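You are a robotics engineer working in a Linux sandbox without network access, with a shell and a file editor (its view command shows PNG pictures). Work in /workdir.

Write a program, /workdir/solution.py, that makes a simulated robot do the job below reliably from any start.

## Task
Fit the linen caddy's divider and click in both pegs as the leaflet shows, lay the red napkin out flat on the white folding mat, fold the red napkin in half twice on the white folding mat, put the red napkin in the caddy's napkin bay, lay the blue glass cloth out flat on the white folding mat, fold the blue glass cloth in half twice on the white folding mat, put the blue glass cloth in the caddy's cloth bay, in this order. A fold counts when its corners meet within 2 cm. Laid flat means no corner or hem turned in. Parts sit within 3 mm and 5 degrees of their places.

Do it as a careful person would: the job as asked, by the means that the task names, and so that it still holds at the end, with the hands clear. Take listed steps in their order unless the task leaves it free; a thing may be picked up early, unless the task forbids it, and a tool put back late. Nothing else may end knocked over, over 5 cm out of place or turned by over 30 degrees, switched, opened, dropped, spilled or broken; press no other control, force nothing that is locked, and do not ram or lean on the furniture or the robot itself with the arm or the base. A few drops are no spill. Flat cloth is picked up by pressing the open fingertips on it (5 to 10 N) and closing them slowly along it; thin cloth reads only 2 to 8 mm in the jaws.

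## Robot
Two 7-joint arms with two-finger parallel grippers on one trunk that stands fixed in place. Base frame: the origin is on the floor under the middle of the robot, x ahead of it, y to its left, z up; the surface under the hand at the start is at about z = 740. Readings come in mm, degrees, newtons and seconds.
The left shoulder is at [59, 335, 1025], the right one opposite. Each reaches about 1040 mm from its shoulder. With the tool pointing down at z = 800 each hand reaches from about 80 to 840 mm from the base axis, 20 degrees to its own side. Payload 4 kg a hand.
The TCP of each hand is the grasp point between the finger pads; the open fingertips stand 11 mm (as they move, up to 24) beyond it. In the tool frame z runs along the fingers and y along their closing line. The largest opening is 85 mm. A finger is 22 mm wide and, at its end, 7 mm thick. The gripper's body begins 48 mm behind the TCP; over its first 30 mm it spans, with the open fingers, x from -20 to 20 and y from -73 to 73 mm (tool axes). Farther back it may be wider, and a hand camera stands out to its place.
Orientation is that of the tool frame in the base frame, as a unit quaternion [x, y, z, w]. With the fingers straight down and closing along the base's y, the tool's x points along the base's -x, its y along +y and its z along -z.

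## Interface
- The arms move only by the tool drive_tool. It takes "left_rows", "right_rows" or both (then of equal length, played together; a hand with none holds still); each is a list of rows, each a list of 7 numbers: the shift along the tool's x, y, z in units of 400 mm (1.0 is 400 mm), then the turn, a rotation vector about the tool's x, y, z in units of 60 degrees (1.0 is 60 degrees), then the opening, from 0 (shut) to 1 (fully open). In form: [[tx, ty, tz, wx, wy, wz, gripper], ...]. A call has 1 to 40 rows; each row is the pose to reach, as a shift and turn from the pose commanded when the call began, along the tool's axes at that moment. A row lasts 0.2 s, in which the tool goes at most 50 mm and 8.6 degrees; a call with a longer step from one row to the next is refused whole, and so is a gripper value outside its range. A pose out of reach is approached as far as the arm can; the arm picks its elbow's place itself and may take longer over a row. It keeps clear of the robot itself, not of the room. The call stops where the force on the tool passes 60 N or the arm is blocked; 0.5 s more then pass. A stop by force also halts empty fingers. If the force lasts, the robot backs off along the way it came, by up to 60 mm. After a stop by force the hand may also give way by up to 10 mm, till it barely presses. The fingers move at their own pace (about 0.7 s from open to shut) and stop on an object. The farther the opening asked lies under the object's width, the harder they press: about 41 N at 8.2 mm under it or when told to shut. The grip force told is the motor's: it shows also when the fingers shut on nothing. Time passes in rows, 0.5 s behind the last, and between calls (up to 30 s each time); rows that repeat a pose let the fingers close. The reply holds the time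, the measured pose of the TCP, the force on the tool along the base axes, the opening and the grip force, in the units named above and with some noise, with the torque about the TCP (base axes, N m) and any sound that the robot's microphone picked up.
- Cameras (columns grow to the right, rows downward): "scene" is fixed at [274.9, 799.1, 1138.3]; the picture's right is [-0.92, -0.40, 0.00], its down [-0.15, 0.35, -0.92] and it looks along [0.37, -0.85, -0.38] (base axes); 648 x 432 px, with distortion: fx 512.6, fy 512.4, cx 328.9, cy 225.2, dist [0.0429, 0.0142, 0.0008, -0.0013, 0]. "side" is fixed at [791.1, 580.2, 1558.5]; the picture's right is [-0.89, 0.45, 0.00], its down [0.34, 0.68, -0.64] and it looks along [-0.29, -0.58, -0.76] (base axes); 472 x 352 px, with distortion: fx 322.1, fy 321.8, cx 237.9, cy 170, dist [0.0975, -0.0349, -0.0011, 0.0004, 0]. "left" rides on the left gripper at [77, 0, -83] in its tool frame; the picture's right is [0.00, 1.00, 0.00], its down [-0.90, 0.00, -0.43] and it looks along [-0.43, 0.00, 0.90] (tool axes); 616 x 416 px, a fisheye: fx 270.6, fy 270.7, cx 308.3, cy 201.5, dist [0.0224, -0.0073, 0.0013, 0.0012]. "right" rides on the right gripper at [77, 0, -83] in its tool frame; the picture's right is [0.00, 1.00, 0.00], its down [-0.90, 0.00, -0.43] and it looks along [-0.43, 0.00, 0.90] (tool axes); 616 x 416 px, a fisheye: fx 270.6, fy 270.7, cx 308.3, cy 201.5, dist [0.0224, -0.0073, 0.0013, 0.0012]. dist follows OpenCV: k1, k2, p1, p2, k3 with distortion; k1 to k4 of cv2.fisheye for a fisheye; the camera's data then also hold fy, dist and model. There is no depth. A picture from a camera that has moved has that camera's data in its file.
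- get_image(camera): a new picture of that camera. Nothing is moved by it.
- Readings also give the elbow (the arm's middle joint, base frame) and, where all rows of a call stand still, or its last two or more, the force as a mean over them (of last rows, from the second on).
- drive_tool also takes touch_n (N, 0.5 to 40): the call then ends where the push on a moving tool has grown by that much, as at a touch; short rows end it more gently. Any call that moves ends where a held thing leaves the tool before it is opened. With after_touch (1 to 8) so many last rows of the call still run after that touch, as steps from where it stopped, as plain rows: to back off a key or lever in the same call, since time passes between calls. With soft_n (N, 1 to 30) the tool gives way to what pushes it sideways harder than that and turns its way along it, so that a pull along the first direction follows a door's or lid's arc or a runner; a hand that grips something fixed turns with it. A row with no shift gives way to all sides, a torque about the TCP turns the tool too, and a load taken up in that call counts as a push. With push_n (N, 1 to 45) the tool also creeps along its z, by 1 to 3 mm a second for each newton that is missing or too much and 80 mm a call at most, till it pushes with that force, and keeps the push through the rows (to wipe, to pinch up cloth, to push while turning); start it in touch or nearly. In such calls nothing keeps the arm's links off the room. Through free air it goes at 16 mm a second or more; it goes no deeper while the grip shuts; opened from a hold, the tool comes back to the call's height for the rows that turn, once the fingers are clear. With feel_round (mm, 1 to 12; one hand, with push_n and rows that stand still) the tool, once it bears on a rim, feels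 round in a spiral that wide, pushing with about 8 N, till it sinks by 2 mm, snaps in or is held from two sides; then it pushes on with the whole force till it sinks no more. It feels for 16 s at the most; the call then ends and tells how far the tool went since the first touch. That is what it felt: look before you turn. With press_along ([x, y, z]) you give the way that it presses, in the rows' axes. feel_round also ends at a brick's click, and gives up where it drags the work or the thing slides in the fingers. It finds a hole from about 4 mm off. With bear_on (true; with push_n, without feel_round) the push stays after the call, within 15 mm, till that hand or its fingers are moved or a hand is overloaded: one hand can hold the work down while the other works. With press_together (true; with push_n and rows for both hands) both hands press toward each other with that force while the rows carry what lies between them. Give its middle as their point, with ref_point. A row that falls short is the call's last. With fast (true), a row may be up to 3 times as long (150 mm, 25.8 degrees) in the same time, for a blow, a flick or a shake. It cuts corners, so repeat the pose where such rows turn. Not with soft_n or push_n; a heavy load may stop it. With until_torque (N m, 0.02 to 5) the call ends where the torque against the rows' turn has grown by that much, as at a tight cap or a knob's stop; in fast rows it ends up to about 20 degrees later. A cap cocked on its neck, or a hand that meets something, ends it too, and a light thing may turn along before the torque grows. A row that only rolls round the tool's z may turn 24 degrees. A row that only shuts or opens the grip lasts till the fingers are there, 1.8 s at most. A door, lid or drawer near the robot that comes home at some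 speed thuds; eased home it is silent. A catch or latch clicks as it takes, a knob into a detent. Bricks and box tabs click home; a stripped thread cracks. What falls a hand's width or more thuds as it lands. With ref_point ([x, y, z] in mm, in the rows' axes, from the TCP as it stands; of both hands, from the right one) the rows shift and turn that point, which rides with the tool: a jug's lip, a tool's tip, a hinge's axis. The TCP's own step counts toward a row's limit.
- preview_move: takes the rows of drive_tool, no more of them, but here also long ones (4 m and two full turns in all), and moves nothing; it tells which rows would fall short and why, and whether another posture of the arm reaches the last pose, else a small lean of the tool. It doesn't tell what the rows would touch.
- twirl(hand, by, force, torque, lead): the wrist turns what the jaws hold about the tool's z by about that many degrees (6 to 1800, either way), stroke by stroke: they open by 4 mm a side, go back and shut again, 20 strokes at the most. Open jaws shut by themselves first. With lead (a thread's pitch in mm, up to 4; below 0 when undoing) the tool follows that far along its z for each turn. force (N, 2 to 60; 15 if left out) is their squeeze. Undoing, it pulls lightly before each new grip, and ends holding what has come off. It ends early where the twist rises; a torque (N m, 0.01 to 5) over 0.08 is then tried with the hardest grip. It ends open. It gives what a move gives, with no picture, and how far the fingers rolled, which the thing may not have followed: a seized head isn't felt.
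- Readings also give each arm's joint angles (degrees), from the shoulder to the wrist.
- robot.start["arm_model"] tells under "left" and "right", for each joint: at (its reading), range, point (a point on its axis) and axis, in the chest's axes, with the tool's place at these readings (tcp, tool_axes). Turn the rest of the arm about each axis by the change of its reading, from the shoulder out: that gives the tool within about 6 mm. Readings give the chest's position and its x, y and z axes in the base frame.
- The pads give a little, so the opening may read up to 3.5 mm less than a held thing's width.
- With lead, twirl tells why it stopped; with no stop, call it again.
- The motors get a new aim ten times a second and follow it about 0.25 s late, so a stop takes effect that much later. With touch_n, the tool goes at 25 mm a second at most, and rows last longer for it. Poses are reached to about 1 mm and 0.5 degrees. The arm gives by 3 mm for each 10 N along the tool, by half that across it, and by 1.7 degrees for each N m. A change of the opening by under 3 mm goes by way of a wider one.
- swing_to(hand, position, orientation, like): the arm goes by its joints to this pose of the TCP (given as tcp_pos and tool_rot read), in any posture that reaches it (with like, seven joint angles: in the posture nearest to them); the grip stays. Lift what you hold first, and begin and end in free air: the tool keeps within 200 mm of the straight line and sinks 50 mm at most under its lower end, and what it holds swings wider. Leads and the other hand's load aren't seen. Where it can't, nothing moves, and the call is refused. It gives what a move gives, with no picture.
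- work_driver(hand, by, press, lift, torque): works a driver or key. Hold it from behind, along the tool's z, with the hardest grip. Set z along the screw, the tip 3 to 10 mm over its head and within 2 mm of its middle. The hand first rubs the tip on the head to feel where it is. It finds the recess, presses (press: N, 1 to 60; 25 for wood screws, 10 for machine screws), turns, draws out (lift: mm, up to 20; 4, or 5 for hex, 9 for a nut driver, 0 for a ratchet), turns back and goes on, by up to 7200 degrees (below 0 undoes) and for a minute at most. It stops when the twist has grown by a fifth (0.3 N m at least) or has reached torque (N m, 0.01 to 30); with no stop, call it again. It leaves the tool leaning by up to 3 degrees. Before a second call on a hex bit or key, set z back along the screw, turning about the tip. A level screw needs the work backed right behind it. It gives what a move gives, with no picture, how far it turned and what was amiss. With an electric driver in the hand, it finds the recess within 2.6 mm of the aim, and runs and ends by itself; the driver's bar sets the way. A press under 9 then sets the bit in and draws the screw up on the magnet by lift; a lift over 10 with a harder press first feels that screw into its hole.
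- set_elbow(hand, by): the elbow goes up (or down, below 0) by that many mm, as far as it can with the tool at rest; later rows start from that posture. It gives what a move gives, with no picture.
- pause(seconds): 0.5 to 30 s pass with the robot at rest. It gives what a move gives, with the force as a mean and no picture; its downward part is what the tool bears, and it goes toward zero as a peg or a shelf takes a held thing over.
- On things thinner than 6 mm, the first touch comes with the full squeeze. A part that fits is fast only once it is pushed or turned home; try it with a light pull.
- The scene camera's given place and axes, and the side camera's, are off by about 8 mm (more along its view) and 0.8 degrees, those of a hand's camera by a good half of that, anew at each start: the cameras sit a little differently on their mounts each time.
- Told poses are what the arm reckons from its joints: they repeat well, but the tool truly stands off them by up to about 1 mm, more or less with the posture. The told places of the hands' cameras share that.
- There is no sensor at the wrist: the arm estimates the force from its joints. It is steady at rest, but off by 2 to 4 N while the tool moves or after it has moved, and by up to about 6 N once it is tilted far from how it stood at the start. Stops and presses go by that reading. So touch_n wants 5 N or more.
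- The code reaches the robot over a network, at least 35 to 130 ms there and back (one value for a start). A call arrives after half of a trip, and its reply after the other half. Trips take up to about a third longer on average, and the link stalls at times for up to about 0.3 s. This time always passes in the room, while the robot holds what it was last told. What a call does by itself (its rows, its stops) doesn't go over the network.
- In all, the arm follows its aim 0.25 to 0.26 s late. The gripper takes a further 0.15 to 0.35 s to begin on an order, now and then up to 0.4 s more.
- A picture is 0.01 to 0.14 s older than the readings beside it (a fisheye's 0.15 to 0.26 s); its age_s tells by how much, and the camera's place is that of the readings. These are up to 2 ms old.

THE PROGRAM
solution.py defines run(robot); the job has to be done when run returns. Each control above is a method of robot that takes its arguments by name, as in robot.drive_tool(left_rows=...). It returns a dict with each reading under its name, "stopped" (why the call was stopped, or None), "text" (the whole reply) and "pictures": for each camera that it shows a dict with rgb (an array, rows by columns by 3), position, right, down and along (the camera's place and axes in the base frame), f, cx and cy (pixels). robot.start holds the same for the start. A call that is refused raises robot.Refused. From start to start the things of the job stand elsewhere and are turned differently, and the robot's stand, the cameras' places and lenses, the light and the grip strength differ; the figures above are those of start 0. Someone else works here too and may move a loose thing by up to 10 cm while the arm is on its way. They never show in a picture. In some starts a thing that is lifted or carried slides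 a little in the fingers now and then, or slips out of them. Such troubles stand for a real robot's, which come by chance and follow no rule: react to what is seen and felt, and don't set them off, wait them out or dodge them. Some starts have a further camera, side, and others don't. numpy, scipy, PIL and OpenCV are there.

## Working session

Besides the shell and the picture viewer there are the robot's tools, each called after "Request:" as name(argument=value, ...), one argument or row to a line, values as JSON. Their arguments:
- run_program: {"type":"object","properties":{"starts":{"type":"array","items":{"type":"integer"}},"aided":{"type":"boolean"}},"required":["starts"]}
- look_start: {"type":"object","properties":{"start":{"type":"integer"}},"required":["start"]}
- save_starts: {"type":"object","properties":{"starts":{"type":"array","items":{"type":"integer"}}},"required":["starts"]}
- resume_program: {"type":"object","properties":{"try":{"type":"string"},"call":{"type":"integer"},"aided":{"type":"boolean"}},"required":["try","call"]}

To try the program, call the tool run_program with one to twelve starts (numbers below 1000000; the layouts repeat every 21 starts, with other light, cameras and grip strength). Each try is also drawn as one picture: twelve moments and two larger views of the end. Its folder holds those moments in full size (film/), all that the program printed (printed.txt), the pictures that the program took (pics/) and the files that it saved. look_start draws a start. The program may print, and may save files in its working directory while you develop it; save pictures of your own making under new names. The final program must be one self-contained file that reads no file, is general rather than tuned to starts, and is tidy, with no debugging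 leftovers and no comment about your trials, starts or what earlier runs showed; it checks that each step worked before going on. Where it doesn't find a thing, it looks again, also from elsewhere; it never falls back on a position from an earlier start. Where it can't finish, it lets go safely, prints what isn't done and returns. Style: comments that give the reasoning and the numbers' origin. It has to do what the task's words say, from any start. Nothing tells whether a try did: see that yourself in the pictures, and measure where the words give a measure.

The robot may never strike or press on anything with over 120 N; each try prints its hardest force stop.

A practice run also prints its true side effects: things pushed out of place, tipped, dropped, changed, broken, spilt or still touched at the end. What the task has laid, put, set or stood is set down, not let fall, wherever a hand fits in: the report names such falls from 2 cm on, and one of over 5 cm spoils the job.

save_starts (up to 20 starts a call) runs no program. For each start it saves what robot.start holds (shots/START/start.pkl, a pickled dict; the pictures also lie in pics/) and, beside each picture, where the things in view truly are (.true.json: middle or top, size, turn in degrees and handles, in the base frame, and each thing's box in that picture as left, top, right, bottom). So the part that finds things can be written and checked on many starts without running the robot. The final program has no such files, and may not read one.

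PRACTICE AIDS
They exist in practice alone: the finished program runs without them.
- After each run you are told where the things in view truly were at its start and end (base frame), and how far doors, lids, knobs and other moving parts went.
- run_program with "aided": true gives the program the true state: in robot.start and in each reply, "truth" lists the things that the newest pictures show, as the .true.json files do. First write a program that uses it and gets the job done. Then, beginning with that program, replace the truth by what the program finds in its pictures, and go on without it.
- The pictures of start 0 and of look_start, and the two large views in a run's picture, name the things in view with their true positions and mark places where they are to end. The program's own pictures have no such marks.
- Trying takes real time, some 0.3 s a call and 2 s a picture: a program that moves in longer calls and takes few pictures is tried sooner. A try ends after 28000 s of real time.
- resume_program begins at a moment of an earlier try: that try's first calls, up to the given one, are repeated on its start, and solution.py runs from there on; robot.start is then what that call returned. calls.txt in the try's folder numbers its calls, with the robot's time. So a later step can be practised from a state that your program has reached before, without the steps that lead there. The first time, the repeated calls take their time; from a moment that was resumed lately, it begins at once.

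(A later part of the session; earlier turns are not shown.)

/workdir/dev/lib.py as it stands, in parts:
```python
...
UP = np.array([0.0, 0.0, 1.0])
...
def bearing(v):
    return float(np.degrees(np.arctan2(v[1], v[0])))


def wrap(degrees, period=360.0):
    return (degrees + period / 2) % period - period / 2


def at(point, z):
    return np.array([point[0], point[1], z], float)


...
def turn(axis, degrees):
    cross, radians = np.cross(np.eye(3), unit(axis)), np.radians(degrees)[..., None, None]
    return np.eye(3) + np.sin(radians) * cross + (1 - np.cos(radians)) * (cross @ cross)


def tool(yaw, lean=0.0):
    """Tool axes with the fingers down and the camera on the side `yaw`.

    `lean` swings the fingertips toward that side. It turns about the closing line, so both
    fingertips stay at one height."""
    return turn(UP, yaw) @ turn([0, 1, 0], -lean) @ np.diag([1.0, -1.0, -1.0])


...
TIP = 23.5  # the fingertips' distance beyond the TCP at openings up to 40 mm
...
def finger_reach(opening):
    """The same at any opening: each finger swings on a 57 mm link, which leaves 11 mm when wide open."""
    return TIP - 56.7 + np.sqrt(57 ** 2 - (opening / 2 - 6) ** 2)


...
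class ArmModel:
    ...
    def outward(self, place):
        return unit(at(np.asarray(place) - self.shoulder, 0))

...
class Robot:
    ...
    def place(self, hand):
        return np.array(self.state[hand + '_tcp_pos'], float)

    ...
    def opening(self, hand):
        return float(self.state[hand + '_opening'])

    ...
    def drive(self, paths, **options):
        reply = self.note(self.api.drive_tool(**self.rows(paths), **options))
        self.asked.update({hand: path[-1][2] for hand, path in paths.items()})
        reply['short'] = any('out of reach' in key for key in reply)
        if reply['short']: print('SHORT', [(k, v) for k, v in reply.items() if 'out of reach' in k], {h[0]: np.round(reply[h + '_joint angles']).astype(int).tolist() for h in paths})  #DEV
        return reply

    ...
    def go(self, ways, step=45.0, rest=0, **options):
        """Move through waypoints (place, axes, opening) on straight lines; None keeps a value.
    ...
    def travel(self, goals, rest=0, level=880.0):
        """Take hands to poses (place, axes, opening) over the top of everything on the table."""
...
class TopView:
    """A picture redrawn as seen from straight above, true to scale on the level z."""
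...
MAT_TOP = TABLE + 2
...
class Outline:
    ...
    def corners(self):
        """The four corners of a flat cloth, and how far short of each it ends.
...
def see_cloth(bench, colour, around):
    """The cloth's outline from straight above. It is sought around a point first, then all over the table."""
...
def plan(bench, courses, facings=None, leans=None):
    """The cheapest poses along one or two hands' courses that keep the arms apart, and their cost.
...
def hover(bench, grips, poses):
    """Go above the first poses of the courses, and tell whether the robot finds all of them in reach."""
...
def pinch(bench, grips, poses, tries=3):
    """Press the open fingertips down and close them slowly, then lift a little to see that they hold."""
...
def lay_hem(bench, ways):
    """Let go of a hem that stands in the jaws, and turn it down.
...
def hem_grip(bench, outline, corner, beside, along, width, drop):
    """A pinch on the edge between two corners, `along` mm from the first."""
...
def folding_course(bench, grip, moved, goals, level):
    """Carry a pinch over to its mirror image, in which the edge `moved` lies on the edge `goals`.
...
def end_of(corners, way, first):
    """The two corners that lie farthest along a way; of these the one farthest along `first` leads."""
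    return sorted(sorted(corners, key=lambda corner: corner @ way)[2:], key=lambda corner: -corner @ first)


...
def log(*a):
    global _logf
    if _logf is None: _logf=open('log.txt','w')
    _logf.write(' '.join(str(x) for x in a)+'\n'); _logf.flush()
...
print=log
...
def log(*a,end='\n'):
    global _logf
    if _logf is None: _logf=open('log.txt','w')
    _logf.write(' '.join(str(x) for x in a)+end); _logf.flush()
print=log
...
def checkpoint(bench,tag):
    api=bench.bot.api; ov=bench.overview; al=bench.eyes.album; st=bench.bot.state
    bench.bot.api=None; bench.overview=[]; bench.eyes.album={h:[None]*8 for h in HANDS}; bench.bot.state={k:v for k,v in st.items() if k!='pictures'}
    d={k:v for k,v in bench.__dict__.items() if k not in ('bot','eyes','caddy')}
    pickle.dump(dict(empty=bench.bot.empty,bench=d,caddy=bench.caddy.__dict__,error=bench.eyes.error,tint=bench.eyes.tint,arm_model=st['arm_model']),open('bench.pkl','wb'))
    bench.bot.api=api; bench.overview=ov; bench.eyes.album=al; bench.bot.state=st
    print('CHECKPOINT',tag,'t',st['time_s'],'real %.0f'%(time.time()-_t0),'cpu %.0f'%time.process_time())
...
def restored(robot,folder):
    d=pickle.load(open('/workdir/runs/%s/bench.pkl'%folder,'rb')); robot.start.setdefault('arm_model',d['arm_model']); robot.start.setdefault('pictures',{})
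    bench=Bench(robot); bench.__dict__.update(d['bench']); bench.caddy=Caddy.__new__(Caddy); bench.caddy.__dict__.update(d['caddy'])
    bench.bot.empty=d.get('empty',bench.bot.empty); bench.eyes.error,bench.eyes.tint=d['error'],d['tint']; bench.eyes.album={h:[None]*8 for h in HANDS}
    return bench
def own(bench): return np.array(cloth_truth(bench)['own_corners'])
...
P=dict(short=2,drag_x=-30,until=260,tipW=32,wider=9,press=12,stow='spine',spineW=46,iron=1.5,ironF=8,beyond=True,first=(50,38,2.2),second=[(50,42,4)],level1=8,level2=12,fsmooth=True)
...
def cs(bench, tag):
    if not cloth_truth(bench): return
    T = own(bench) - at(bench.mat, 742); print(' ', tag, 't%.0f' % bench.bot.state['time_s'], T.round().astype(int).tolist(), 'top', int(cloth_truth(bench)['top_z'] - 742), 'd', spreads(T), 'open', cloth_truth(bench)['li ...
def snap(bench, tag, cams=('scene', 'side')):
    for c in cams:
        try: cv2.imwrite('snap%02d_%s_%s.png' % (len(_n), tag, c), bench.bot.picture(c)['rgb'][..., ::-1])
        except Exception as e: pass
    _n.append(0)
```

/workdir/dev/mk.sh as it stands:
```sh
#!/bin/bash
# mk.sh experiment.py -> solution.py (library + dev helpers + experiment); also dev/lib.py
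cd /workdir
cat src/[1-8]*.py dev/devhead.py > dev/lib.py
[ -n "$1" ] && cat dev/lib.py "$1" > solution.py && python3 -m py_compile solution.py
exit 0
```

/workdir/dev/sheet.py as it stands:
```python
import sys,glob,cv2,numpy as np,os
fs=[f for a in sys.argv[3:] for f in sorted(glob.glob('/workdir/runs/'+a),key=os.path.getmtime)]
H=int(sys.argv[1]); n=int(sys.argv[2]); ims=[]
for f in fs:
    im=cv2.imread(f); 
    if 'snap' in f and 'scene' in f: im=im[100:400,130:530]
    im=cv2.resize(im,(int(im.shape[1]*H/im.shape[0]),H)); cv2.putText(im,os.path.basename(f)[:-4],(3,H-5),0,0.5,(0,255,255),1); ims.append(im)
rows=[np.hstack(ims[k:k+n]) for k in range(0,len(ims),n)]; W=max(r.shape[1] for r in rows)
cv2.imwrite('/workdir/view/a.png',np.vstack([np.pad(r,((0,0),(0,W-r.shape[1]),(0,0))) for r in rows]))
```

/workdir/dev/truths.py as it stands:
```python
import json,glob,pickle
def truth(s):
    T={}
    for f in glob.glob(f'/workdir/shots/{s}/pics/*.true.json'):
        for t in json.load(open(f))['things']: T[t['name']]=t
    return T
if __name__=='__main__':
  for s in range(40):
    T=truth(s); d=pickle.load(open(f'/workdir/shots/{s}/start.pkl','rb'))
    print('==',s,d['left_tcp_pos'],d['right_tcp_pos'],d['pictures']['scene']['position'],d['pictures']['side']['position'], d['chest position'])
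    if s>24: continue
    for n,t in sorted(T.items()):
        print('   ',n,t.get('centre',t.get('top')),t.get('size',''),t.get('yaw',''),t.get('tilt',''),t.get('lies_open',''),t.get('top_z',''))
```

```bash
cd /workdir && for f in runs/062_*/log.txt; do echo "$(basename $(dirname $f)) $(head -1 $f | cut -c1-20) $(grep -h -E '^[a-z]+ V' $f)"; grep -h -E '^  (FLAT|once|TWICE)' $f | cut -c1-150; done; cat dev/f1.py
```

```text
062_start1514 empty {'left': 0.0,  red V 0 hold 62 brush 25 unshear 0
  FLAT t321 [[166, -149, 1], [153, 147, 7], [-142, 152, 1], [-130, -140, 1]] top 11 d [296, 295, 292, 296, 430, 403] open 0.97
  once t353 [[-34, -118, 6], [-73, 135, 1], [-68, 148, 1], [-63, -131, 19]] top 32 d [256, 13, 279, 34, 268, 266] open 0.41
  TWICE t368 [[26, -81, 9], [62, -69, 7], [62, -74, 1], [36, -93, 13]] top 37 d [38, 7, 34, 16, 37, 35] open 0.27
062_start1536 empty {'left': 0.0,  blue V 1 hold 62 brush 25 unshear 0
  FLAT t191 [[131, -173, 7], [-136, -169, 14], [-140, 129, 2], [141, 140, 2]] top 14 d [267, 298, 281, 313, 405, 415] open 0.96
  once t229 [[-48, -160, 6], [-41, -149, 19], [-65, 145, 5], [-66, 152, 1]] top 39 d [18, 295, 8, 312, 305, 302] open 0.44
  TWICE t250 [[76, -51, 10], [52, -54, 21], [60, -63, 1], [76, -58, 1]] top 51 d [26, 23, 16, 11, 21, 31] open 0.27
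062_start1562 empty {'left': 0.0,  red V 2 hold 62 brush 25 unshear 1
062_start1588 empty {'left': 0.0,  blue V 0 hold 68 brush 25 unshear 1
  FLAT t241 [[-134, -156, 1], [144, -156, 3], [147, 151, 1], [-133, 154, 1]] top 7 d [278, 307, 280, 310, 416, 415] open 1.0
  once t279 [[-65, -155, 1], [-55, -148, 1], [-57, 145, 1], [-67, 149, 1]] top 32 d [12, 293, 10, 304, 300, 297] open 0.45
  TWICE t294 [[57, -96, 1], [38, -81, 1], [54, -73, 5], [72, -74, 1]] top 31 d [24, 18, 18, 26, 23, 34] open 0.28
062_start1616 empty {'left': 0.0,  red V 1 hold 62 brush 25 unshear 0
  FLAT t290 [[-140, -144, 1], [154, -137, 10], [175, 126, 3], [-114, 147, 1]] top 12 d [294, 263, 289, 292, 414, 390] open 0.94
  once t333 [[-72, -147, 1], [-71, -134, 1], [-79, 108, 5], [-64, 134, 1]] top 32 d [13, 242, 30, 281, 255, 268] open 0.44
  TWICE t355 [[47, -93, 1], [37, -89, 1], [25, -96, 3], [44, -78, 3]] top 30 d [10, 14, 26, 15, 22, 13] open 0.25
062_start1635 empty {'left': 0.0,  blue V 2 hold 68 brush 25 unshear 0
  FLAT t194 [[-129, 177, 1], [142, 156, 17], [139, -145, 3], [-141, -136, 3]] top 17 d [272, 301, 280, 313, 418, 406] open 1.0
  once t238 [[-66, 152, 3], [-61, 147, 1], [-52, -155, 1], [-60, -149, 5]] top 34 d [7, 302, 10, 301, 307, 296] open 0.44
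  TWICE t259 [[55, -76, 2], [50, -71, 7], [73, -60, 1], [49, -86, 11]] top 40 d [8, 26, 36, 14, 24, 15] open 0.25
062_start1641 empty {'left': 0.0,  red V 0 hold 56 brush 0 unshear 1
  FLAT t300 [[-138, -127, 1], [154, -127, 14], [166, 153, 15], [-123, 162, 1]] top 15 d [292, 280, 289, 289, 413, 400] open 0.99
  once t357 [[-70, -146, 1], [-66, -135, 1], [-61, 140, 1], [-68, 143, 12]] top 33 d [11, 275, 13, 289, 286, 278] open 0.45
  TWICE t371 [[39, -90, 1], [32, -79, 4], [27, -64, 12], [43, -80, 2]] top 24 d [13, 17, 24, 10, 30, 11] open 0.27
062_start1667 empty {'left': 0.0,  blue V 1 hold 56 brush 0 unshear 1
  FLAT t249 [[177, -136, 9], [148, 129, 1], [-151, 124, 1], [-134, -153, 2]] top 12 d [266, 299, 277, 311, 418, 398] open 1.0
  once t289 [[-67, -143, 4], [-62, 120, 3], [-71, 148, 1], [-87, -123, 3]] top 33 d [263, 29, 271, 28, 291, 244] open 0.49
  TWICE t310 [[70, -66, 8], [39, -85, 2], [49, -87, 1], [8, -108, 2]] top 27 d [36, 10, 46, 75, 30, 38] open 0.3
062_start1693 empty {'left': 0.0,  red V 2 hold 62 brush 0 unshear 0
  FLAT t200 [[-139, -158, 8], [153, -155, 11], [162, 144, 4], [-127, 132, 22]] top 22 d [292, 299, 289, 290, 426, 401] open 0.99
  once t232 [[-74, -141, 7], [-71, -135, 1], [-40, 161, 1], [-56, 128, 22]] top 35 d [9, 297, 42, 270, 303, 264] open 0.43
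  TWICE t253 [[45, -100, 5], [39, -83, 1], [42, -82, 1], [9, -69, 0]] top 41 d [18, 3, 35, 47, 18, 33] open 0.23
062_start1721 empty {'left': 0.0,  blue V 0 hold 62 brush 0 unshear 0
062_start1728 empty {'left': 0.0,  red V 1 hold 62 brush 0 unshear 1
  FLAT t189 [[-146, 153, 2], [153, 153, 1], [159, -145, 1], [-141, -143, 1]] top 6 d [299, 298, 300, 296, 426, 417] open 1.0
  once t236 [[-71, 145, 2], [-68, 104, 0], [-64, -128, 2], [-73, -143, 1]] top 34 d [41, 232, 17, 288, 273, 247] open 0.44
  TWICE t256 [[53, -79, 1], [43, -94, 11], [33, -77, 3], [45, -89, 2]] top 32 d [20, 21, 17, 12, 20, 10] open 0.25
062_start1756 empty {'left': 0.0,  blue V 2 hold 62 brush 0 unshear 1
  FLAT t248 [[-133, 182, 4], [-154, -92, 1], [154, -123, 1], [166, 145, 2]] top 9 d [274, 309, 268, 301, 418, 398] open 0.99
  once t293 [[-68, 143, 15], [-64, -118, 3], [-78, -141, 1], [-68, 125, 7]] top 34 d [261, 27, 266, 19, 284, 243] open 0.46
  TWICE t314 [[60, -82, 1], [17, -91, 11], [58, -95, 5], [40, -92, 7]] top 29 d [45, 41, 18, 23, 13, 23] open 0.28
def tuck(point, way, width=54):
    return Grip(at(point, MAT_TOP) - width / 2 * way, way, width, 0, width / 2, 0, 0.05)
def hang_path(start, end, way, hang, extra=40):
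    top = end - (hang + extra) * way
    return [(at(p, MAT_TOP + z), s) for p, z, s in ((start, 60, 0), (start + 0.3 * (top - start), hang + 5, 0), (top, hang + 15, 0), (top + 25 * way, hang - 3, .15),
            (top + 70 * way, hang - 30, .33), (end - 45 * way, 45, .66), (end, 7, 1))]
def hang_course(bench, grip, end, way, hang, extra=40, pitch=30, roll=0):
    return [pinch_station(bench, grip)] + [Station([p], way, s * pitch, 0.5 if s == 1 else 0.2, 0, roll) for p, s in hang_path(anchor(grip), end, way, hang, extra)]
def let_go(bench, hands):
    bot = bench.bot
    bot.drive({h: [(bot.place(h) - back * bot.axes(h)[:, 2], bot.axes(h), 20) for back in (0, 0.3, 0, 0.3, 4, 12, 24, 40)] for h in hands})
def fold_once(bench, colour, outline):
    bot = bench.bot; cs(bench, 'flat')
    corners = outline.corners()[0]; x, y = bench.mat_axes.T[:2]
    back, front = (end_of(corners, s * y, x) for s in (-1, 1))
    mids = [(a + b) / 2 for a, b in zip(back, front)]; line = unit(mids[0] - mids[1]); across = np.cross(UP, line)
    half = (length(front[0] - back[0]) + length(front[1] - back[1])) / 4 + 4; L = length(mids[0] - mids[1]) + 8; c = np.mean(mids, 0); q = L / 2 - 30; hang = half - 22
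    options = []
    for sign, far in itertools.product(P['signs1'], HANDS):
        ends = {h: 1 if h == far else -1 for h in HANDS}
        grips = {h: tuck(c + ends[h] * q * line, sign * across) for h in HANDS}
        cost, poses = plan(bench, {h: hang_course(bench, g, bench.mat + (half / 2 - 22) * sign * y + ends[h] * q * x, sign * y, hang) for h, g in grips.items()})
        print('cost', sign, far, cost); options.append((cost, grips, poses, sign * y))
    _, grips, poses, way = first_in_reach(bench, options); layers(bench, grips, way); mark(bench, 'fold', list(grips.values()), [0])
    pinch(bench, grips, poses)
    bot.go({h: poses[h][1:4] for h in HANDS}, step=30, rest=3)
    bot.go({h: poses[h][4:] for h in HANDS}, step=22, rest=1); let_go(bench, HANDS); cs(bench, 'once')
    outline = see_cloth(bench, colour, bench.mat); checkpoint(bench, 'once')
    return outline, way
def fold_twice(bench, colour, outline, closed, sign=1):
    bot = bench.bot; x, y = bench.mat_axes.T[:2]; way = sign * x
    corners = outline.corners()[0]
    near, far = (end_of(corners, s * closed, way) for s in (-1, 1))
    L = length(near[0] - near[1]); along = unit(near[0] - near[1] + far[0] - far[1]); across = unit(closed - (closed @ along) * along)
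    mid = np.mean(near, 0); crease = outline.rim[np.argmin(np.abs((outline.rim - np.mean(far, 0)) @ along) + 0.2 * length(outline.rim - np.mean(far, 0)))]
    width = (crease - mid) @ across; print('strip', L, width)
    B = hem_grip(bench, outline, near[0], near[1], L / 2, P['W2'], P['drop2']); A = tuck(crease - 14 * across, along)
    a, b = HANDS if closed @ y > 0 else HANDS[::-1]; left_of = np.cross(UP, way) @ closed
    C = tuck(B.edge + P['inside'] * B.inward, along, P['W3'])
    hang = L / 2 + 4 - 22; span = (anchor(A) - anchor(C)) @ across + P['taut']
    pathA = hang_path(anchor(A), bench.mat + (width / 2 - 14) * closed + (L / 4 - 22) * way, way, hang, P['extra'])
    courseA = [pinch_station(bench, A)] + [Station([p], way, 30 * s, 0.5 if s == 1 else 0.2, 0, 10 * left_of) for p, s in pathA]
    courseC = [Station([at(anchor(C), MAT_TOP + P['grip_z'])], along, 0, 4, P['W3'], -10 * left_of)] + [Station([p - span * closed], way, 30 * s, 0.5 if s == 1 else 0.2, 0, -10 * left_of) for p, s in pathA]
    def flat(tips, out):
        axes = turn(np.cross(UP, across), -out) @ tool(bearing(along))
        return tips - TIP * axes[:, 2], axes, None
    cB, pB = plan(bench, {b: [pinch_station(bench, B)]}, {b: (-left_of,)}); cA, poses = plan(bench, {a: courseA, b: courseC}, {a: (left_of,), b: (-left_of,)}, {a: 0, b: 0})
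    print('costs', cA, cB, [round(bot.gap(*pair)) for pair in zip(poses['left'], poses['right'])])
    hover(bench, {b: B}, pB); mark(bench, 'fold2', [A, B, C], [0]); layers(bench, {b: B}, way)
    pinch(bench, {b: B}, pB); cs(bench, 'B')
    bot.go({b: [flat(at(anchor(B) - 3 * B.inward, MAT_TOP + 18), P['out'])]}, step=15)
    p, r, _ = poses[a][0]
    bot.travel({a: (p + 40 * UP, r, 54)})
    pinch(bench, {a: A}, poses); cs(bench, 'A')
    axes = poses[a][1][1]
    bot.go({a: [(at(anchor(A), MAT_TOP + P['arch'] - 17) - TIP * axes[:, 2], axes, None)], b: [flat(at(anchor(B) - 6 * B.inward, MAT_TOP + P['arch']), P['out'] + 10)]}, step=10, rest=1); cs(bench, 'ridge'); SNAP and snap(bench, 'ridge')
    bot.drive({b: [(bot.place(b) - back * bot.axes(b)[:, 2], bot.axes(b), 12) for back in (0, 0.3, 0, 0.3, 4, 14, 28, 44, 65)]}); cs(bench, 'B free'); SNAP and snap(bench, 'free')
    p, r, _ = poses[b][0]
    bot.go({b: [(bot.place(b) + 50 * UP, None, None), (p + 70 * UP - 15 * across, r, P['W3'])]}, rest=1); SNAP and snap(bench, 'over', ('scene', b))
    bot.go({b: [(p + 40 * UP, r, P['W3']), (p, r, P['W3'])]}, step=20, rest=1)
    bot.drive({b: [(p + 0.3 * (k % 2) * UP, r, P['W3'] * (1 - s)) for k, s in enumerate(np.r_[np.linspace(0, 1, 8), 1, 1, 1])]}); cs(bench, 'C %.1f' % bot.opening(b)); SNAP and snap(bench, 'C')
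    bot.go({h: poses[h][1:4] for h in HANDS}, step=30, rest=3); cs(bench, 'hang'); SNAP and snap(bench, 'hang'); print([bot.opening(h) for h in HANDS], [bot.force(h) for h in HANDS])
    bot.go({h: poses[h][4:] for h in HANDS}, step=22, rest=1); cs(bench, 'down'); SNAP and snap(bench, 'down')
    let_go(bench, HANDS); cs(bench, 'free')
    outline = see_cloth(bench, colour, bench.mat); cs(bench, 'twice'); checkpoint(bench, 'twice'); SNAP and snap(bench, 'twice')
    return outline, way
SNAP = True
P.update(signs1=(1, -1), off=11, taut=0, out=30)
P.update(W2=64, drop2=3.6, lost=48, out=20)
P.update(W2=54, off=12, out=60, roll=60, roll_end=10, extra=45)
P.update(W3=70, inside=22, grip_z=16, arch=42)
```

```bash
cd /workdir && dev/mk.sh && cat > dev/t13.py <<'EOF'
import sys,glob; sys.path.insert(0,'/workdir/dev')
from lib import *
import builtins; print=builtins.print
ims=[]
for f in sorted(glob.glob('/workdir/runs/050*/close_once*.pkl'))[:18]:
    d=pickle.load(open(f,'rb')); cam=d['cam']; v=TopView(cam,d['point'],55,745,0.45)
    g=v.rgb.astype(np.float32); ch=g[...,0] if d['colour']=='red' else g[...,2]
    L=np.log(ch+5); e=np.clip(128+(cv2.GaussianBlur(L,(0,0),1.2)-cv2.GaussianBlur(L,(0,0),8))*1500,0,255).astype(np.uint8)
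    a=np.ascontiguousarray(v.rgb[...,::-1]); 
    for c in d['corners']:
        p=(c[:2]-v.origin)/0.45; cv2.circle(a,(int(p[1]),int(p[0])),4,(0,255,255),1)
    ims.append(np.hstack([a,cv2.cvtColor(e,cv2.COLOR_GRAY2BGR)]))
ims=ims[:12]; cv2.imwrite('/workdir/view/a.png',np.vstack([np.hstack(ims[k:k+3]) for k in range(0,len(ims),3)]))
EOF
python3 dev/t13.py
```

```text
(no output)
```

View /workdir/view/a.png

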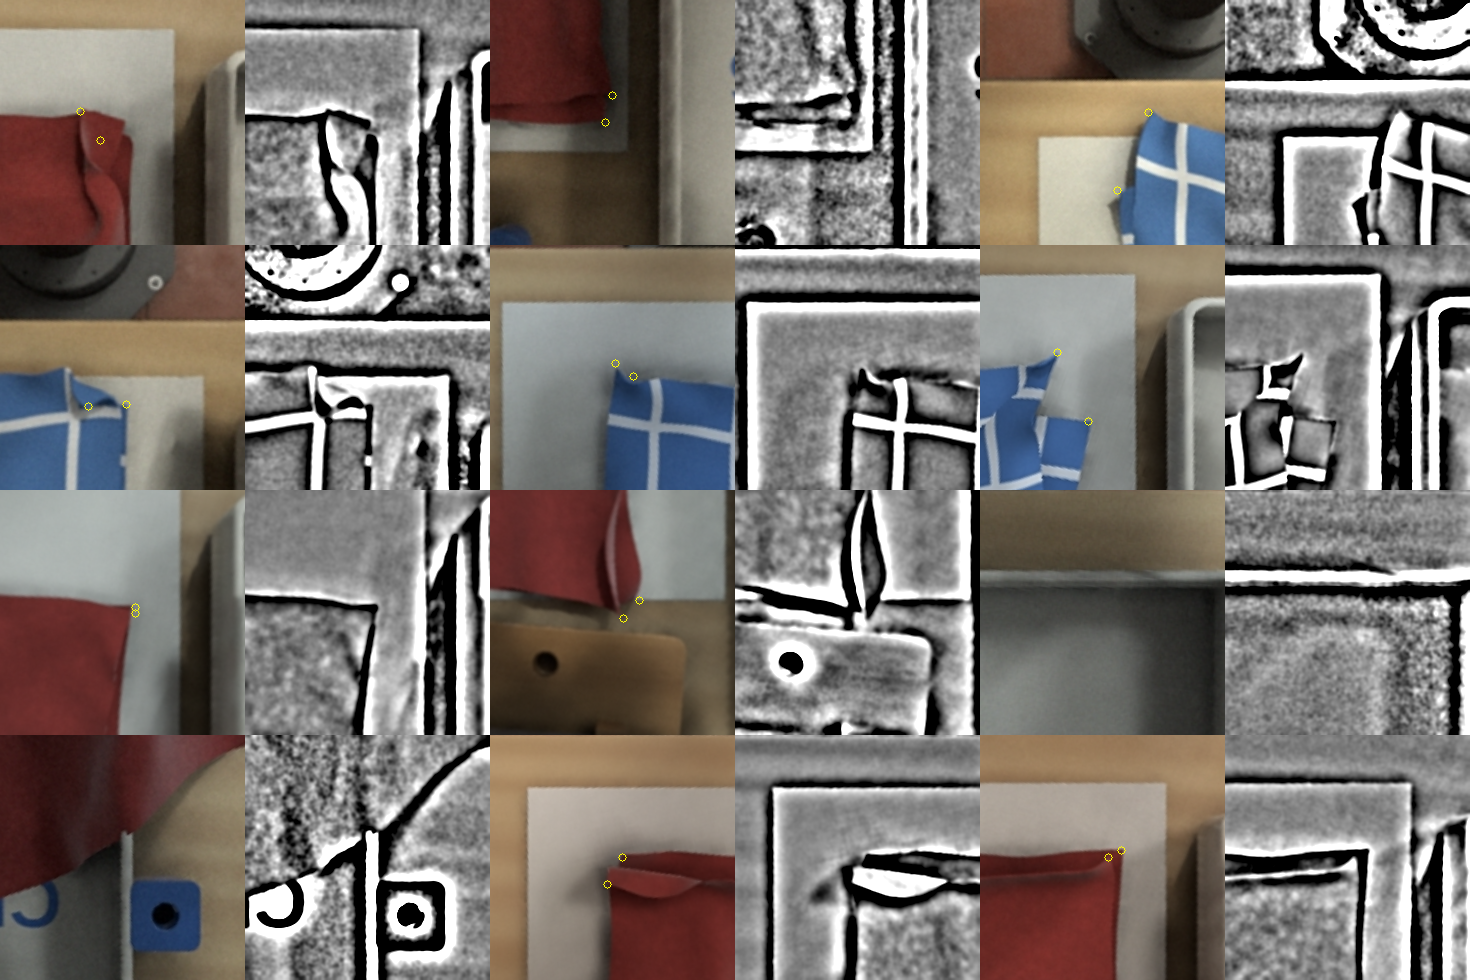

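```bash
cd /workdir
cat > dev/e52.py <<'EOF'
def delta(bench, before): return (own(bench) - before).round().astype(int).tolist()
def pat(bench, hand, edge, inward, depth, width=0, force=5, layers=2):
    bot = bench.bot; before = own(bench); way = bearing(bot.arm[hand].outward(edge))
    yaw = min((bearing(inward) + s for s in (90, -90)), key=lambda y: abs(wrap(y - way)))
    pitch = -np.degrees((1.2 * layers + 0.3) / width) if width else -3
    axes = turn(np.cross(UP, inward), pitch) @ tool(yaw)
    def pose(d, rise):
        o = max(width - (d + 6), 0); face = at(edge + d * inward, MAT_TOP + rise)
        return face + (o / 2 if width else -7) * inward - finger_reach(max(o, 12)) * axes[:, 2], axes, o
    bot.travel({hand: pose(-6, 30)}, level=800)
    bot.go({hand: [pose(-6, 4)]}, step=25, rest=1)
    ds = np.r_[-6, -6, -6, np.linspace(-6, depth, 2 + int(depth / 4)), depth, depth]
    bot.drive({hand: [(pose(a, 4 - 0.3 * (k % 2))[0], axes, pose(b, 0)[2]) for k, (a, b) in enumerate(zip(ds, ds[1:]))]}, push_n=force)
    during = delta(bench, before); o = bot.opening(hand)
    bot.drive({hand: [(bot.place(hand) + z * UP - (0 if width else b) * inward, axes, pose(depth, 0)[2]) for z, b in ((2, 2), (4, 5), (15, 6), (35, 6))]})
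    print('pat', inward[:2], 'depth', depth, 'W', width, o, 'during', during, 'after', delta(bench, before)); cs(bench, '')
def nudge(bench, hand, point, yaw, shift, force):
    bot = bench.bot; axes = tool(yaw); place = at(point, MAT_TOP + TIP); before = own(bench)
    bot.travel({hand: (place + 25 * UP, axes, 0)}, level=800); bot.go({hand: [(place + 8 * UP, axes, 0)]}, step=30, rest=1)
    bot.drive({hand: [(place + 8 * UP + s * shift, axes, 0) for s in (0, 0, 0, 0.2, 0.4, 0.6, 0.8, 1, 1)]}, push_n=force)
    during = delta(bench, before)
    bot.drive({hand: [(bot.place(hand) + z * UP, axes, 0) for z in (2, 4, 10, 25)]})
    print('nudge', shift[:2], force, 'during', during, 'after', delta(bench, before))
def page_turn(bench, hand, outline, way, opened):
    bot = bench.bot
    moved, goals = (end_of(outline.corners()[0], sign * way, opened) for sign in (-1, 1))
    grip = hem_grip(bench, outline, *moved, P['along2'], 54, 3.6); course = folding_course(bench, grip, moved, goals, 10)
    cost, poses = plan(bench, {hand: course}); print('cost', cost, grip.sweep)
    hover(bench, {hand: grip}, poses); pinch(bench, {hand: grip}, poses)
    bot.go({hand: poses[hand][1:]}, step=25, rest=1); cs(bench, 'over'); lay_hem(bench, {hand: way}); cs(bench, 'TWICE')
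P.update(along2=62, short=2)
def run(robot):
    bench = restored(robot, '050_start1504'); bench.colour = 'blue'; bot = bench.bot; X, Y = np.eye(3)[:2]
    outline = see_cloth(bench, 'blue', bench.mat); cs(bench, 'strip')
    c = own(bench)[0]; pat(bench, 'right', c + 14 * X, Y, 11)
    c = own(bench)[1]; nudge(bench, 'right', c - 30 * X + 30 * Y, 0, 10 * X - 10 * Y, 5)
    c = own(bench)[1]; pat(bench, 'right', c - 14 * X, Y, 9, 75, 8)
    c = own(bench)[1]; pat(bench, 'right', c + 14 * Y, -X, 8)
    outline = see_cloth(bench, 'blue', bench.mat)
    page_turn(bench, 'right', outline, X, -Y)
    outline = see_cloth(bench, 'blue', bench.mat); checkpoint(bench, 'twice'); snap(bench, 'twice', ('scene',))
    for W, d in ((0, 12), (75, 10)):
        T = own(bench); c = np.array([T[:, 0].max(), T[:, 1].min(), 0]); pat(bench, 'right', c - 16 * X, Y, d, W, 8 if W else 5, 4)
        T = own(bench); c = np.array([T[:, 0].max(), T[:, 1].min(), 0]); pat(bench, 'right', c + 16 * Y, -X, d, W, 8 if W else 5, 4)
        outline = see_cloth(bench, 'blue', bench.mat); snap(bench, 'patted', ('scene',))
EOF
dev/mk.sh dev/e52.py
```

```text
(no output)
```

Request:
resume_program(
  try="056_start1504",
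  call=86,
  aided=true,
)

```text
start 1504: the program ran to its end; ended at 335 s after 53 calls; force stops 0; side effects: none; picture: runs/064_start1504/film.png
truly, at the start (base frame, mm): caddy divider middle [687.0, -114.0, 779.0], turned -94.0 degrees; red marker peg middle [701.0, -278.0, 754.0], turned -161.0 degrees; blue marker peg middle [741.0, -220.0, 754.0], turned 173.0 degrees; red napkin middle [398.0, -428.0, 759.0], its own corners [[420.0, -440.0, 741.0], [323.0, -348.0, 741.0], [317.0, -392.0, 741.0], [392.0, -476.0, 741.0]], 25% lying open; white folding mat top [448.0, -135.0, 742.0], turned 90.0 degrees; caddy's napkin bay top [389.0, 153.0, 744.0], turned 90.0 degrees; blue glass cloth middle [541.0, -562.0, 762.0], its own corners [[471.0, -561.0, 743.0], [511.0, -624.0, 741.0], [593.0, -614.0, 741.0], [527.0, -540.0, 741.0]], 23% lying open; caddy's cloth bay top [585.0, 153.0, 744.0], turned 90.0 degrees; linen caddy middle [487.0, 166.0, 760.0], turned 0.0 degrees; parts holder middle [670.0, -112.0, 754.0], turned -94.0 degrees
truly, at the end (base frame, mm): caddy divider middle [683.0, -107.0, 779.0], turned -99.0 degrees; red marker peg middle [701.0, -278.0, 754.0], turned -161.0 degrees; blue marker peg middle [741.0, -220.0, 754.0], turned 173.0 degrees; red napkin middle [398.0, -428.0, 759.0], its own corners [[420.0, -440.0, 741.0], [322.0, -348.0, 741.0], [317.0, -392.0, 741.0], [392.0, -476.0, 741.0]], 26% lying open; white folding mat top [448.0, -135.0, 742.0], turned 90.0 degrees; caddy's napkin bay top [389.0, 153.0, 744.0], turned 90.0 degrees; blue glass cloth middle [546.0, -136.0, 749.0], its own corners [[642.0, -204.0, 774.0], [590.0, -215.0, 745.0], [587.0, -209.0, 743.0], [629.0, -164.0, 764.0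]], 26% lying open; caddy's cloth bay top [585.0, 153.0, 744.0], turned 90.0 degrees; brown mailer right inner wall middle [412.0, 552.0, 741.0], turned to 0.0 degrees (shut 90.0, open 0.0); test strip case middle [514.0, 445.0, 748.0], turned 5.0 degrees; brown mailer right wall top middle [412.0, 589.0, 741.0], turned to 0.0 degrees (shut 90.0, open 0.0); descaler carton middle [389.0, 440.0, 749.0], turned -4.0 degrees; brown mailer right outer wall middle [412.0, 627.0, 741.0], turned to -0.0 degrees (shut 90.0, open 0.0); brown mailer right back ear middle [499.0, 641.0, 741.0], turned to 0.0 degrees (shut 90.0, open 0.0); brown mailer right lid wing middle [587.0, 648.0, 741.0], turned to 0.0 degrees (shut 90.0, open 0.0); brown mailer right front ear middle [325.0, 641.0, 741.0], turned to -0.0 degrees (shut 90.0, open 0.0)
truly, parts that move: brown mailer right inner wall turns from 90 (shut) to 0 (open) degrees: 0 at the start, 0 to 0 on the way, 0 at the end; brown mailer right wall top turns from 90 (shut) to 0 (open) degrees: 0 at the start, 0 to 0 on the way, 0 at the end; brown mailer right outer wall turns from 90 (shut) to 0 (open) degrees: -0 at the start, -0 to -0 on the way, -0 at the end; brown mailer right back ear turns from 90 (shut) to 0 (open) degrees: 0 at the start, 0 to 0 on the way, 0 at the end; brown mailer right lid wing turns from 90 (shut) to 0 (open) degrees: 0 at the start, 0 to 0 on the way, 0 at the end; brown mailer right front ear turns from 90 (shut) to 0 (open) degrees: -0 at the start, -0 to -0 on the way, -0 at the end
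```

```bash
cd /workdir; d=$(ls -d runs/* | tail -1); grep -v TRUTH $d/log.txt | cut -c1-260; python3 dev/sheet.py 400 4 "$(basename $d)/look0[2-9].jpg" "$(basename $d)/snap*"
```

```text
LOOK 1 blue area 0.50 box [289.4 154.3] whole True
  strip t224 [[-143, -78, 2], [136, -73, 3], [141, -75, 1], [-138, -67, 1]] top 21 d [279, 5, 279, 12, 284, 274] open 0.5
pat [0. 1.] depth 11 W 0 0.0 during [[-1, 10, 0], [0, 0, 0], [0, 0, 0], [0, 2, 0]] after [[0, 3, 1], [0, 0, 0], [0, 0, 0], [0, 2, 1]]
   t232 [[-143, -75, 3], [136, -73, 3], [141, -75, 1], [-138, -65, 2]] top 20 d [279, 5, 279, 11, 284, 274] open 0.5
nudge [ 10. -10.] 5 during [[9, -12, -2], [9, -7, -2], [0, 0, 0], [0, 0, 0]] after [[9, -12, -2], [7, -7, -1], [0, 0, 0], [0, 0, 0]]
pat [0. 1.] depth 9 W 75 60.8 during [[0, 0, 0], [-1, 6, 1], [0, 1, 0], [0, 0, 0]] after [[0, 0, 0], [-2, 1, 1], [-1, 1, 0], [0, 0, 0]]
   t248 [[-134, -87, 1], [141, -79, 3], [140, -74, 1], [-138, -65, 2]] top 23 d [275, 5, 278, 22, 274, 279] open 0.49
pat [-1. -0.] depth 8 W 0 0.0 during [[0, 0, 0], [-5, -1, -1], [-3, 0, 0], [0, 0, 0]] after [[0, 0, 0], [1, 0, 0], [-1, 0, 0], [0, 0, 0]]
   t256 [[-134, -87, 1], [142, -79, 3], [139, -74, 1], [-138, -65, 2]] top 23 d [276, 6, 277, 22, 273, 280] open 0.49
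LOOK 2 blue area 0.49 box [281.5 152.1] whole True
cost 6.396951455551756 54
   q hover {'l': [-57, 24, -42, 101, 20, 52, -12], 'r': [42, 28, 3, 127, 15, 28, 34]}
  pinched [('r', 'W54', 'lean-8', 3.7)]  r:c3[-30, -2, 19]
  over t278 [[137, -59, 54], [142, -80, 2], [139, -74, 1], [121, -41, 35]] top 54 d [56, 6, 50, 30, 55, 55] open 0.23
  room {'right': 24}
  TWICE t282 [[135, -80, 34], [142, -80, 4], [139, -74, 1], [139, -40, 42]] top 42 d [30, 7, 53, 40, 33, 55] open 0.23
LOOK 3 blue area 0.26 box [175.2 158. ] whole True
CHECKPOINT twice t 287.9 real 117 cpu 2
pat [0. 1.] depth 12 W 0 0.0 during [[0, 5, 1], [0, 0, 0], [0, 0, 0], [0, 0, -1]] after [[0, 1, 0], [0, 0, 0], [0, 0, 0], [0, 0, 1]]
   t296 [[201, -69, 22], [142, -80, 3], [139, -74, 1], [185, -32, 16]] top 35 d [62, 7, 64, 40, 65, 65] open 0.26
pat [-1. -0.] depth 12 W 0 0.0 during [[-14, -2, 12], [0, 0, 0], [0, 0, 0], [-3, 0, 6]] after [[-6, -2, 7], [0, 0, 0], [0, 0, 0], [-2, 1, 6]]
   t305 [[195, -71, 29], [142, -80, 3], [139, -74, 1], [183, -31, 22]] top 35 d [59, 7, 65, 42, 62, 66] open 0.25
LOOK 4 blue area 0.26 box [174.5 158.3] whole True
pat [0. 1.] depth 10 W 75 59.5 during [[-3, 7, 9], [0, 0, 0], [0, 0, 0], [-4, 4, 0]] after [[0, 3, 3], [0, 0, 0], [0, 0, 0], [-2, 2, 0]]
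   t320 [[194, -68, 32], [142, -80, 3], [139, -74, 1], [181, -29, 22]] top 36 d [60, 7, 65, 42, 63, 66] open 0.26
pat [-1. -0.] depth 10 W 75 60.5 during [[-6, -1, 2], [0, 0, 0], [0, 0, 0], [0, 0, 0]] after [[-14, 2, 10], [0, 0, 0], [0, 0, 0], [0, 0, 1]]
   t329 [[180, -66, 42], [142, -80, 3], [139, -74, 1], [181, -29, 23]] top 42 d [56, 7, 65, 41, 58, 67] open 0.25
LOOK 5 blue area 0.26 box [173.5 158.6] whole True
```

View /workdir/view/a.png

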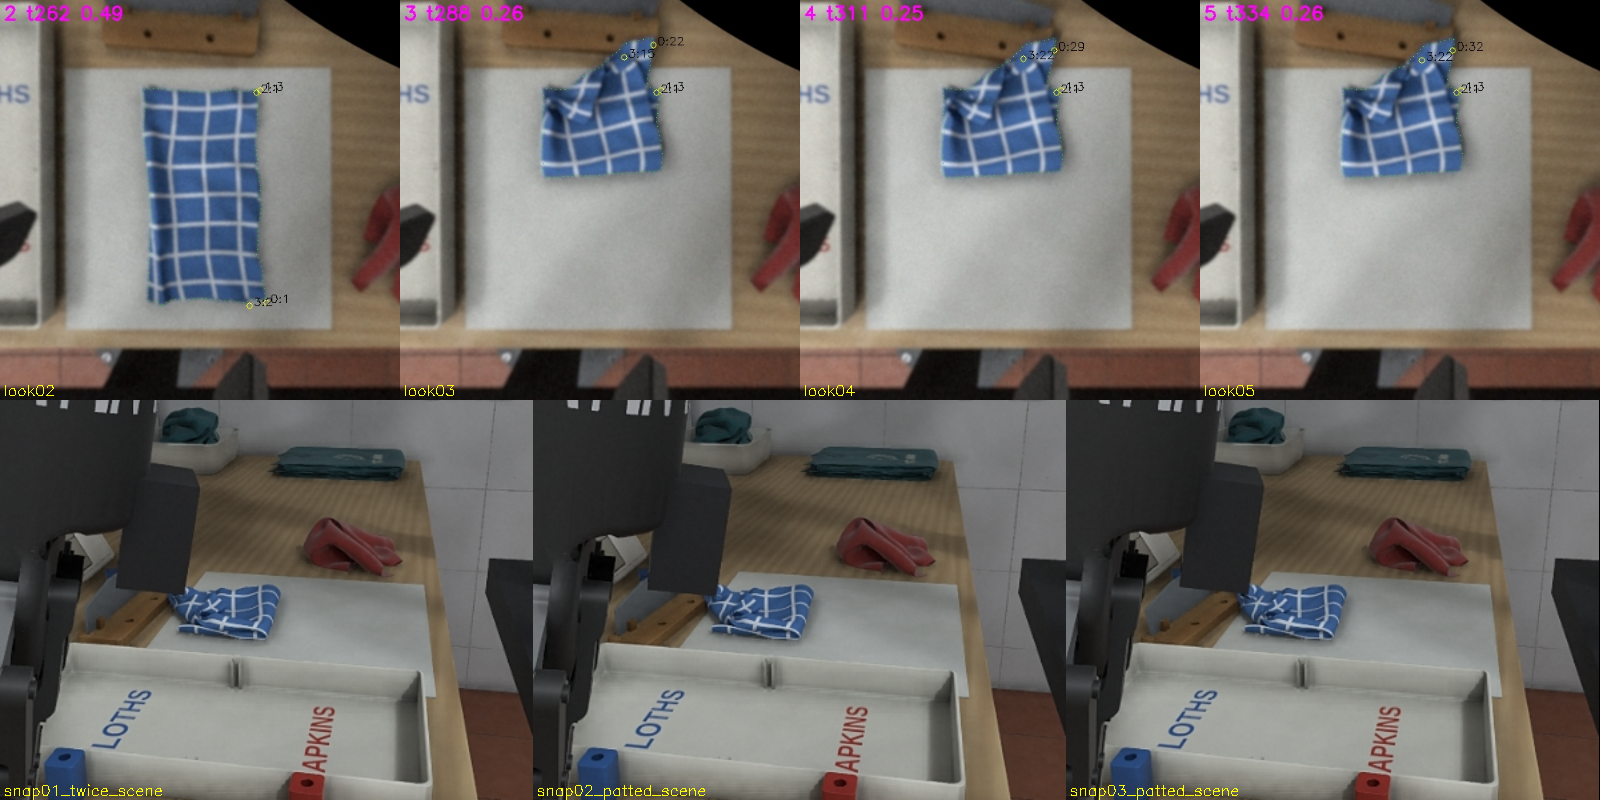

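```bash
cd /workdir
cat dev/fake.py; cat dev/t10.py; cat dev/t12.py
```

```text
"""A kinematic stand-in for the robot: checks that the planning code runs, and the poses' slack."""
import sys,pickle; sys.path.insert(0,'/workdir/dev')
import numpy as np, lib
from lib import *
from truths import truth as true_things
print=lib.print=lib._print
VERB=[True]
class Api:
    Refused=KeyError
    def __init__(s,start):
        s.start=pickle.load(open('/workdir/shots/%d/start.pkl'%start,'rb')); s.st=dict(s.start); s.worst=(1e9,1e9); s.bot=None
    def drive_tool(s,left_rows=None,right_rows=None,**k):
        P={}
        for h,rows in (('left',left_rows),('right',right_rows)):
            p,R=np.array(s.st[h+'_tcp_pos']),Rotation.from_quat(s.st[h+'_tool_rot']).as_matrix()
            if rows is None: P[h]=[(p,R)]*40; continue
            P[h]=[(p+R@np.array(r[:3])*400,R@Rotation.from_rotvec(np.radians(np.array(r[3:6])*60)).as_matrix()) for r in rows]
            s.st[h+'_tcp_pos']=P[h][-1][0].tolist(); s.st[h+'_tool_rot']=Rotation.from_matrix(P[h][-1][1]).as_quat().tolist(); s.st[h+'_opening']=max(rows[-1][6]*85,2)
        sl=min(s.bot.arm[h].slack(*q) for h in P for q in P[h]); g=min(s.bot.gap(a,b) for a,b in zip(P['left'],P['right']))
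        if sl<-10 and VERB[0]:
            import traceback
            h,k=min(((h,k) for h in P for k in range(len(P[h]))),key=lambda a:s.bot.arm[a[0]].slack(*P[a[0]][a[1]]))
            y,l=yaw_and_lean(P[h][k][1]); print('   slack',round(sl),h,k,len(P[h]),P[h][k][0].round(),round(y),l[:2].round(),[f.name+':%d'%f.lineno for f in traceback.extract_stack()[-5:-2]],s.bot.arm[h].posture(*P[h][k]).round())
        s.worst=(min(s.worst[0],sl),min(s.worst[1],g)); s.st['time_s']+=0.5+0.2*len(left_rows or right_rows)
        return dict(s.st,stopped=None)
    def preview_move(s,**k): return dict(text='every row is in reach')
    def pause(s,seconds): return dict(s.st,stopped=None)
def fake(start):
    api=Api(start); b=Bench(api); api.bot=b.bot; t=true_things(start)
    b.mat=np.array(t['white folding mat']['top']); b.mat_axes=np.eye(3)
    b.caddy=Caddy(b.mat+[-61,399.2,38],b.mat+[139,399.2,38]); h=b.mat+[207,0,0]
    b.holder=[(h-[0,75,0],h+[0,75,0],35,HOLDER_TOP)]; b.colour='red'
    b.bot.raise_elbows=lambda hands:False; b.bot.wound=lambda h:False; home(b); return b,api
def home(b):
    api=b.bot.api
    for h,pose in (('left',b.bot.parked('left')),('right',b.bot.viewing('right',b.mat,330))):
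        api.st[h+'_tcp_pos']=pose[0].tolist(); api.st[h+'_tool_rot']=Rotation.from_matrix(pose[1]).as_quat().tolist()
    b.bot.state.update(api.st); api.worst=(1e9,1e9)
def rect(b,x0,x1,y0,y1):
    c=[b.on_mat(*p,744) for p in ((x0,y0),(x1,y0),(x1,y1),(x0,y1))]
    return Outline(np.concatenate([np.linspace(c[k-1],c[k],100,endpoint=False) for k in range(4)]),True)

lib.mark=lambda *a:print('MOVE',a[1])
lib.stretch=lambda b,l:length(b.bot.tips('left')-b.bot.tips('right'))
from fake import *
import time
lib.print=lambda *a,**k: LOG.append(' '.join(map(str,a)))
for s in map(int,sys.argv[1:]):
    b,api=fake(s); print('=====',s,b.mat[:2].round()); size=CLOTH_SIDES['red']
    def step(name,f):
        global LOG
        LOG=[]; home(b); t=time.time(); t0=api.st['time_s']
        try: r=f()
        except Setback as e: r=None; print('SETBACK',e)
        print(name,'cpu %.1f sim %.0f'%(time.time()-t,api.st['time_s']-t0),np.round(api.worst),' | '.join(l.strip()[:150] for l in LOG if 'q hover' not in l)); return r
    o=rect(b,-145,145,-145,145); c=o.corners()[0]
    step('flip',lambda:spread_once(b,o,size,sides(o,c),None,[]))
    step('smooth',lambda:smooth(b,[(k-62*unit(k-c.mean(0)),unit(k-c.mean(0))) for k in c]))
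    w=step('fold1',lambda:first_fold(b,o))
    box={180:(-145,0,-145,145),0:(0,145,-145,145),90:(-145,145,0,145),270:(-145,145,-145,0)}
    r1=box[round(bearing(w))%360]; o=rect(b,*r1); w2=step('fold2',lambda:second_fold(b,o,w))
    r2=box[round(bearing(w2))%360]; o=rect(b,*[(max,min)[k%2](r1[k],r2[k]) for k in range(4)])
    for col in ('red','blue'): step('stow',lambda:stow(b,col,o,w,w2))
import sys,glob,pickle; sys.path.insert(0,'dev')
from lib import *
ims=[]
for f in sorted(glob.glob('runs/050*/close_once*.pkl'))[:12]+sorted(glob.glob('runs/050*/close_twice.pkl'))[:6]:
    d=pickle.load(open(f,'rb')); v=TopView(d['cam'],d['point'],70,747,0.45); im=v.rgb[::-1,::-1,::-1].astype(float)
    g=im.max(2); m=np.median(g[np.abs(im[...,0]-im[...,2])>25]); im=np.clip(im*(150/m),0,255).astype(np.uint8).copy()
    for c in d['corners']:
        q=on_level(d['cam'],project(d['cam'],c),747)
        p=(int(im.shape[1]-1-(q[1]-v.origin[1])/0.45),int(im.shape[0]-1-(q[0]-v.origin[0])/0.45)); cv2.circle(im,p,3,(0,255,0),1)
    ims.append(im)
ims+=[ims[0]*0]*(-len(ims)%6)
cv2.imwrite('view/a.png',np.vstack([np.hstack(ims[k:k+6]) for k in range(0,len(ims),6)]))
```

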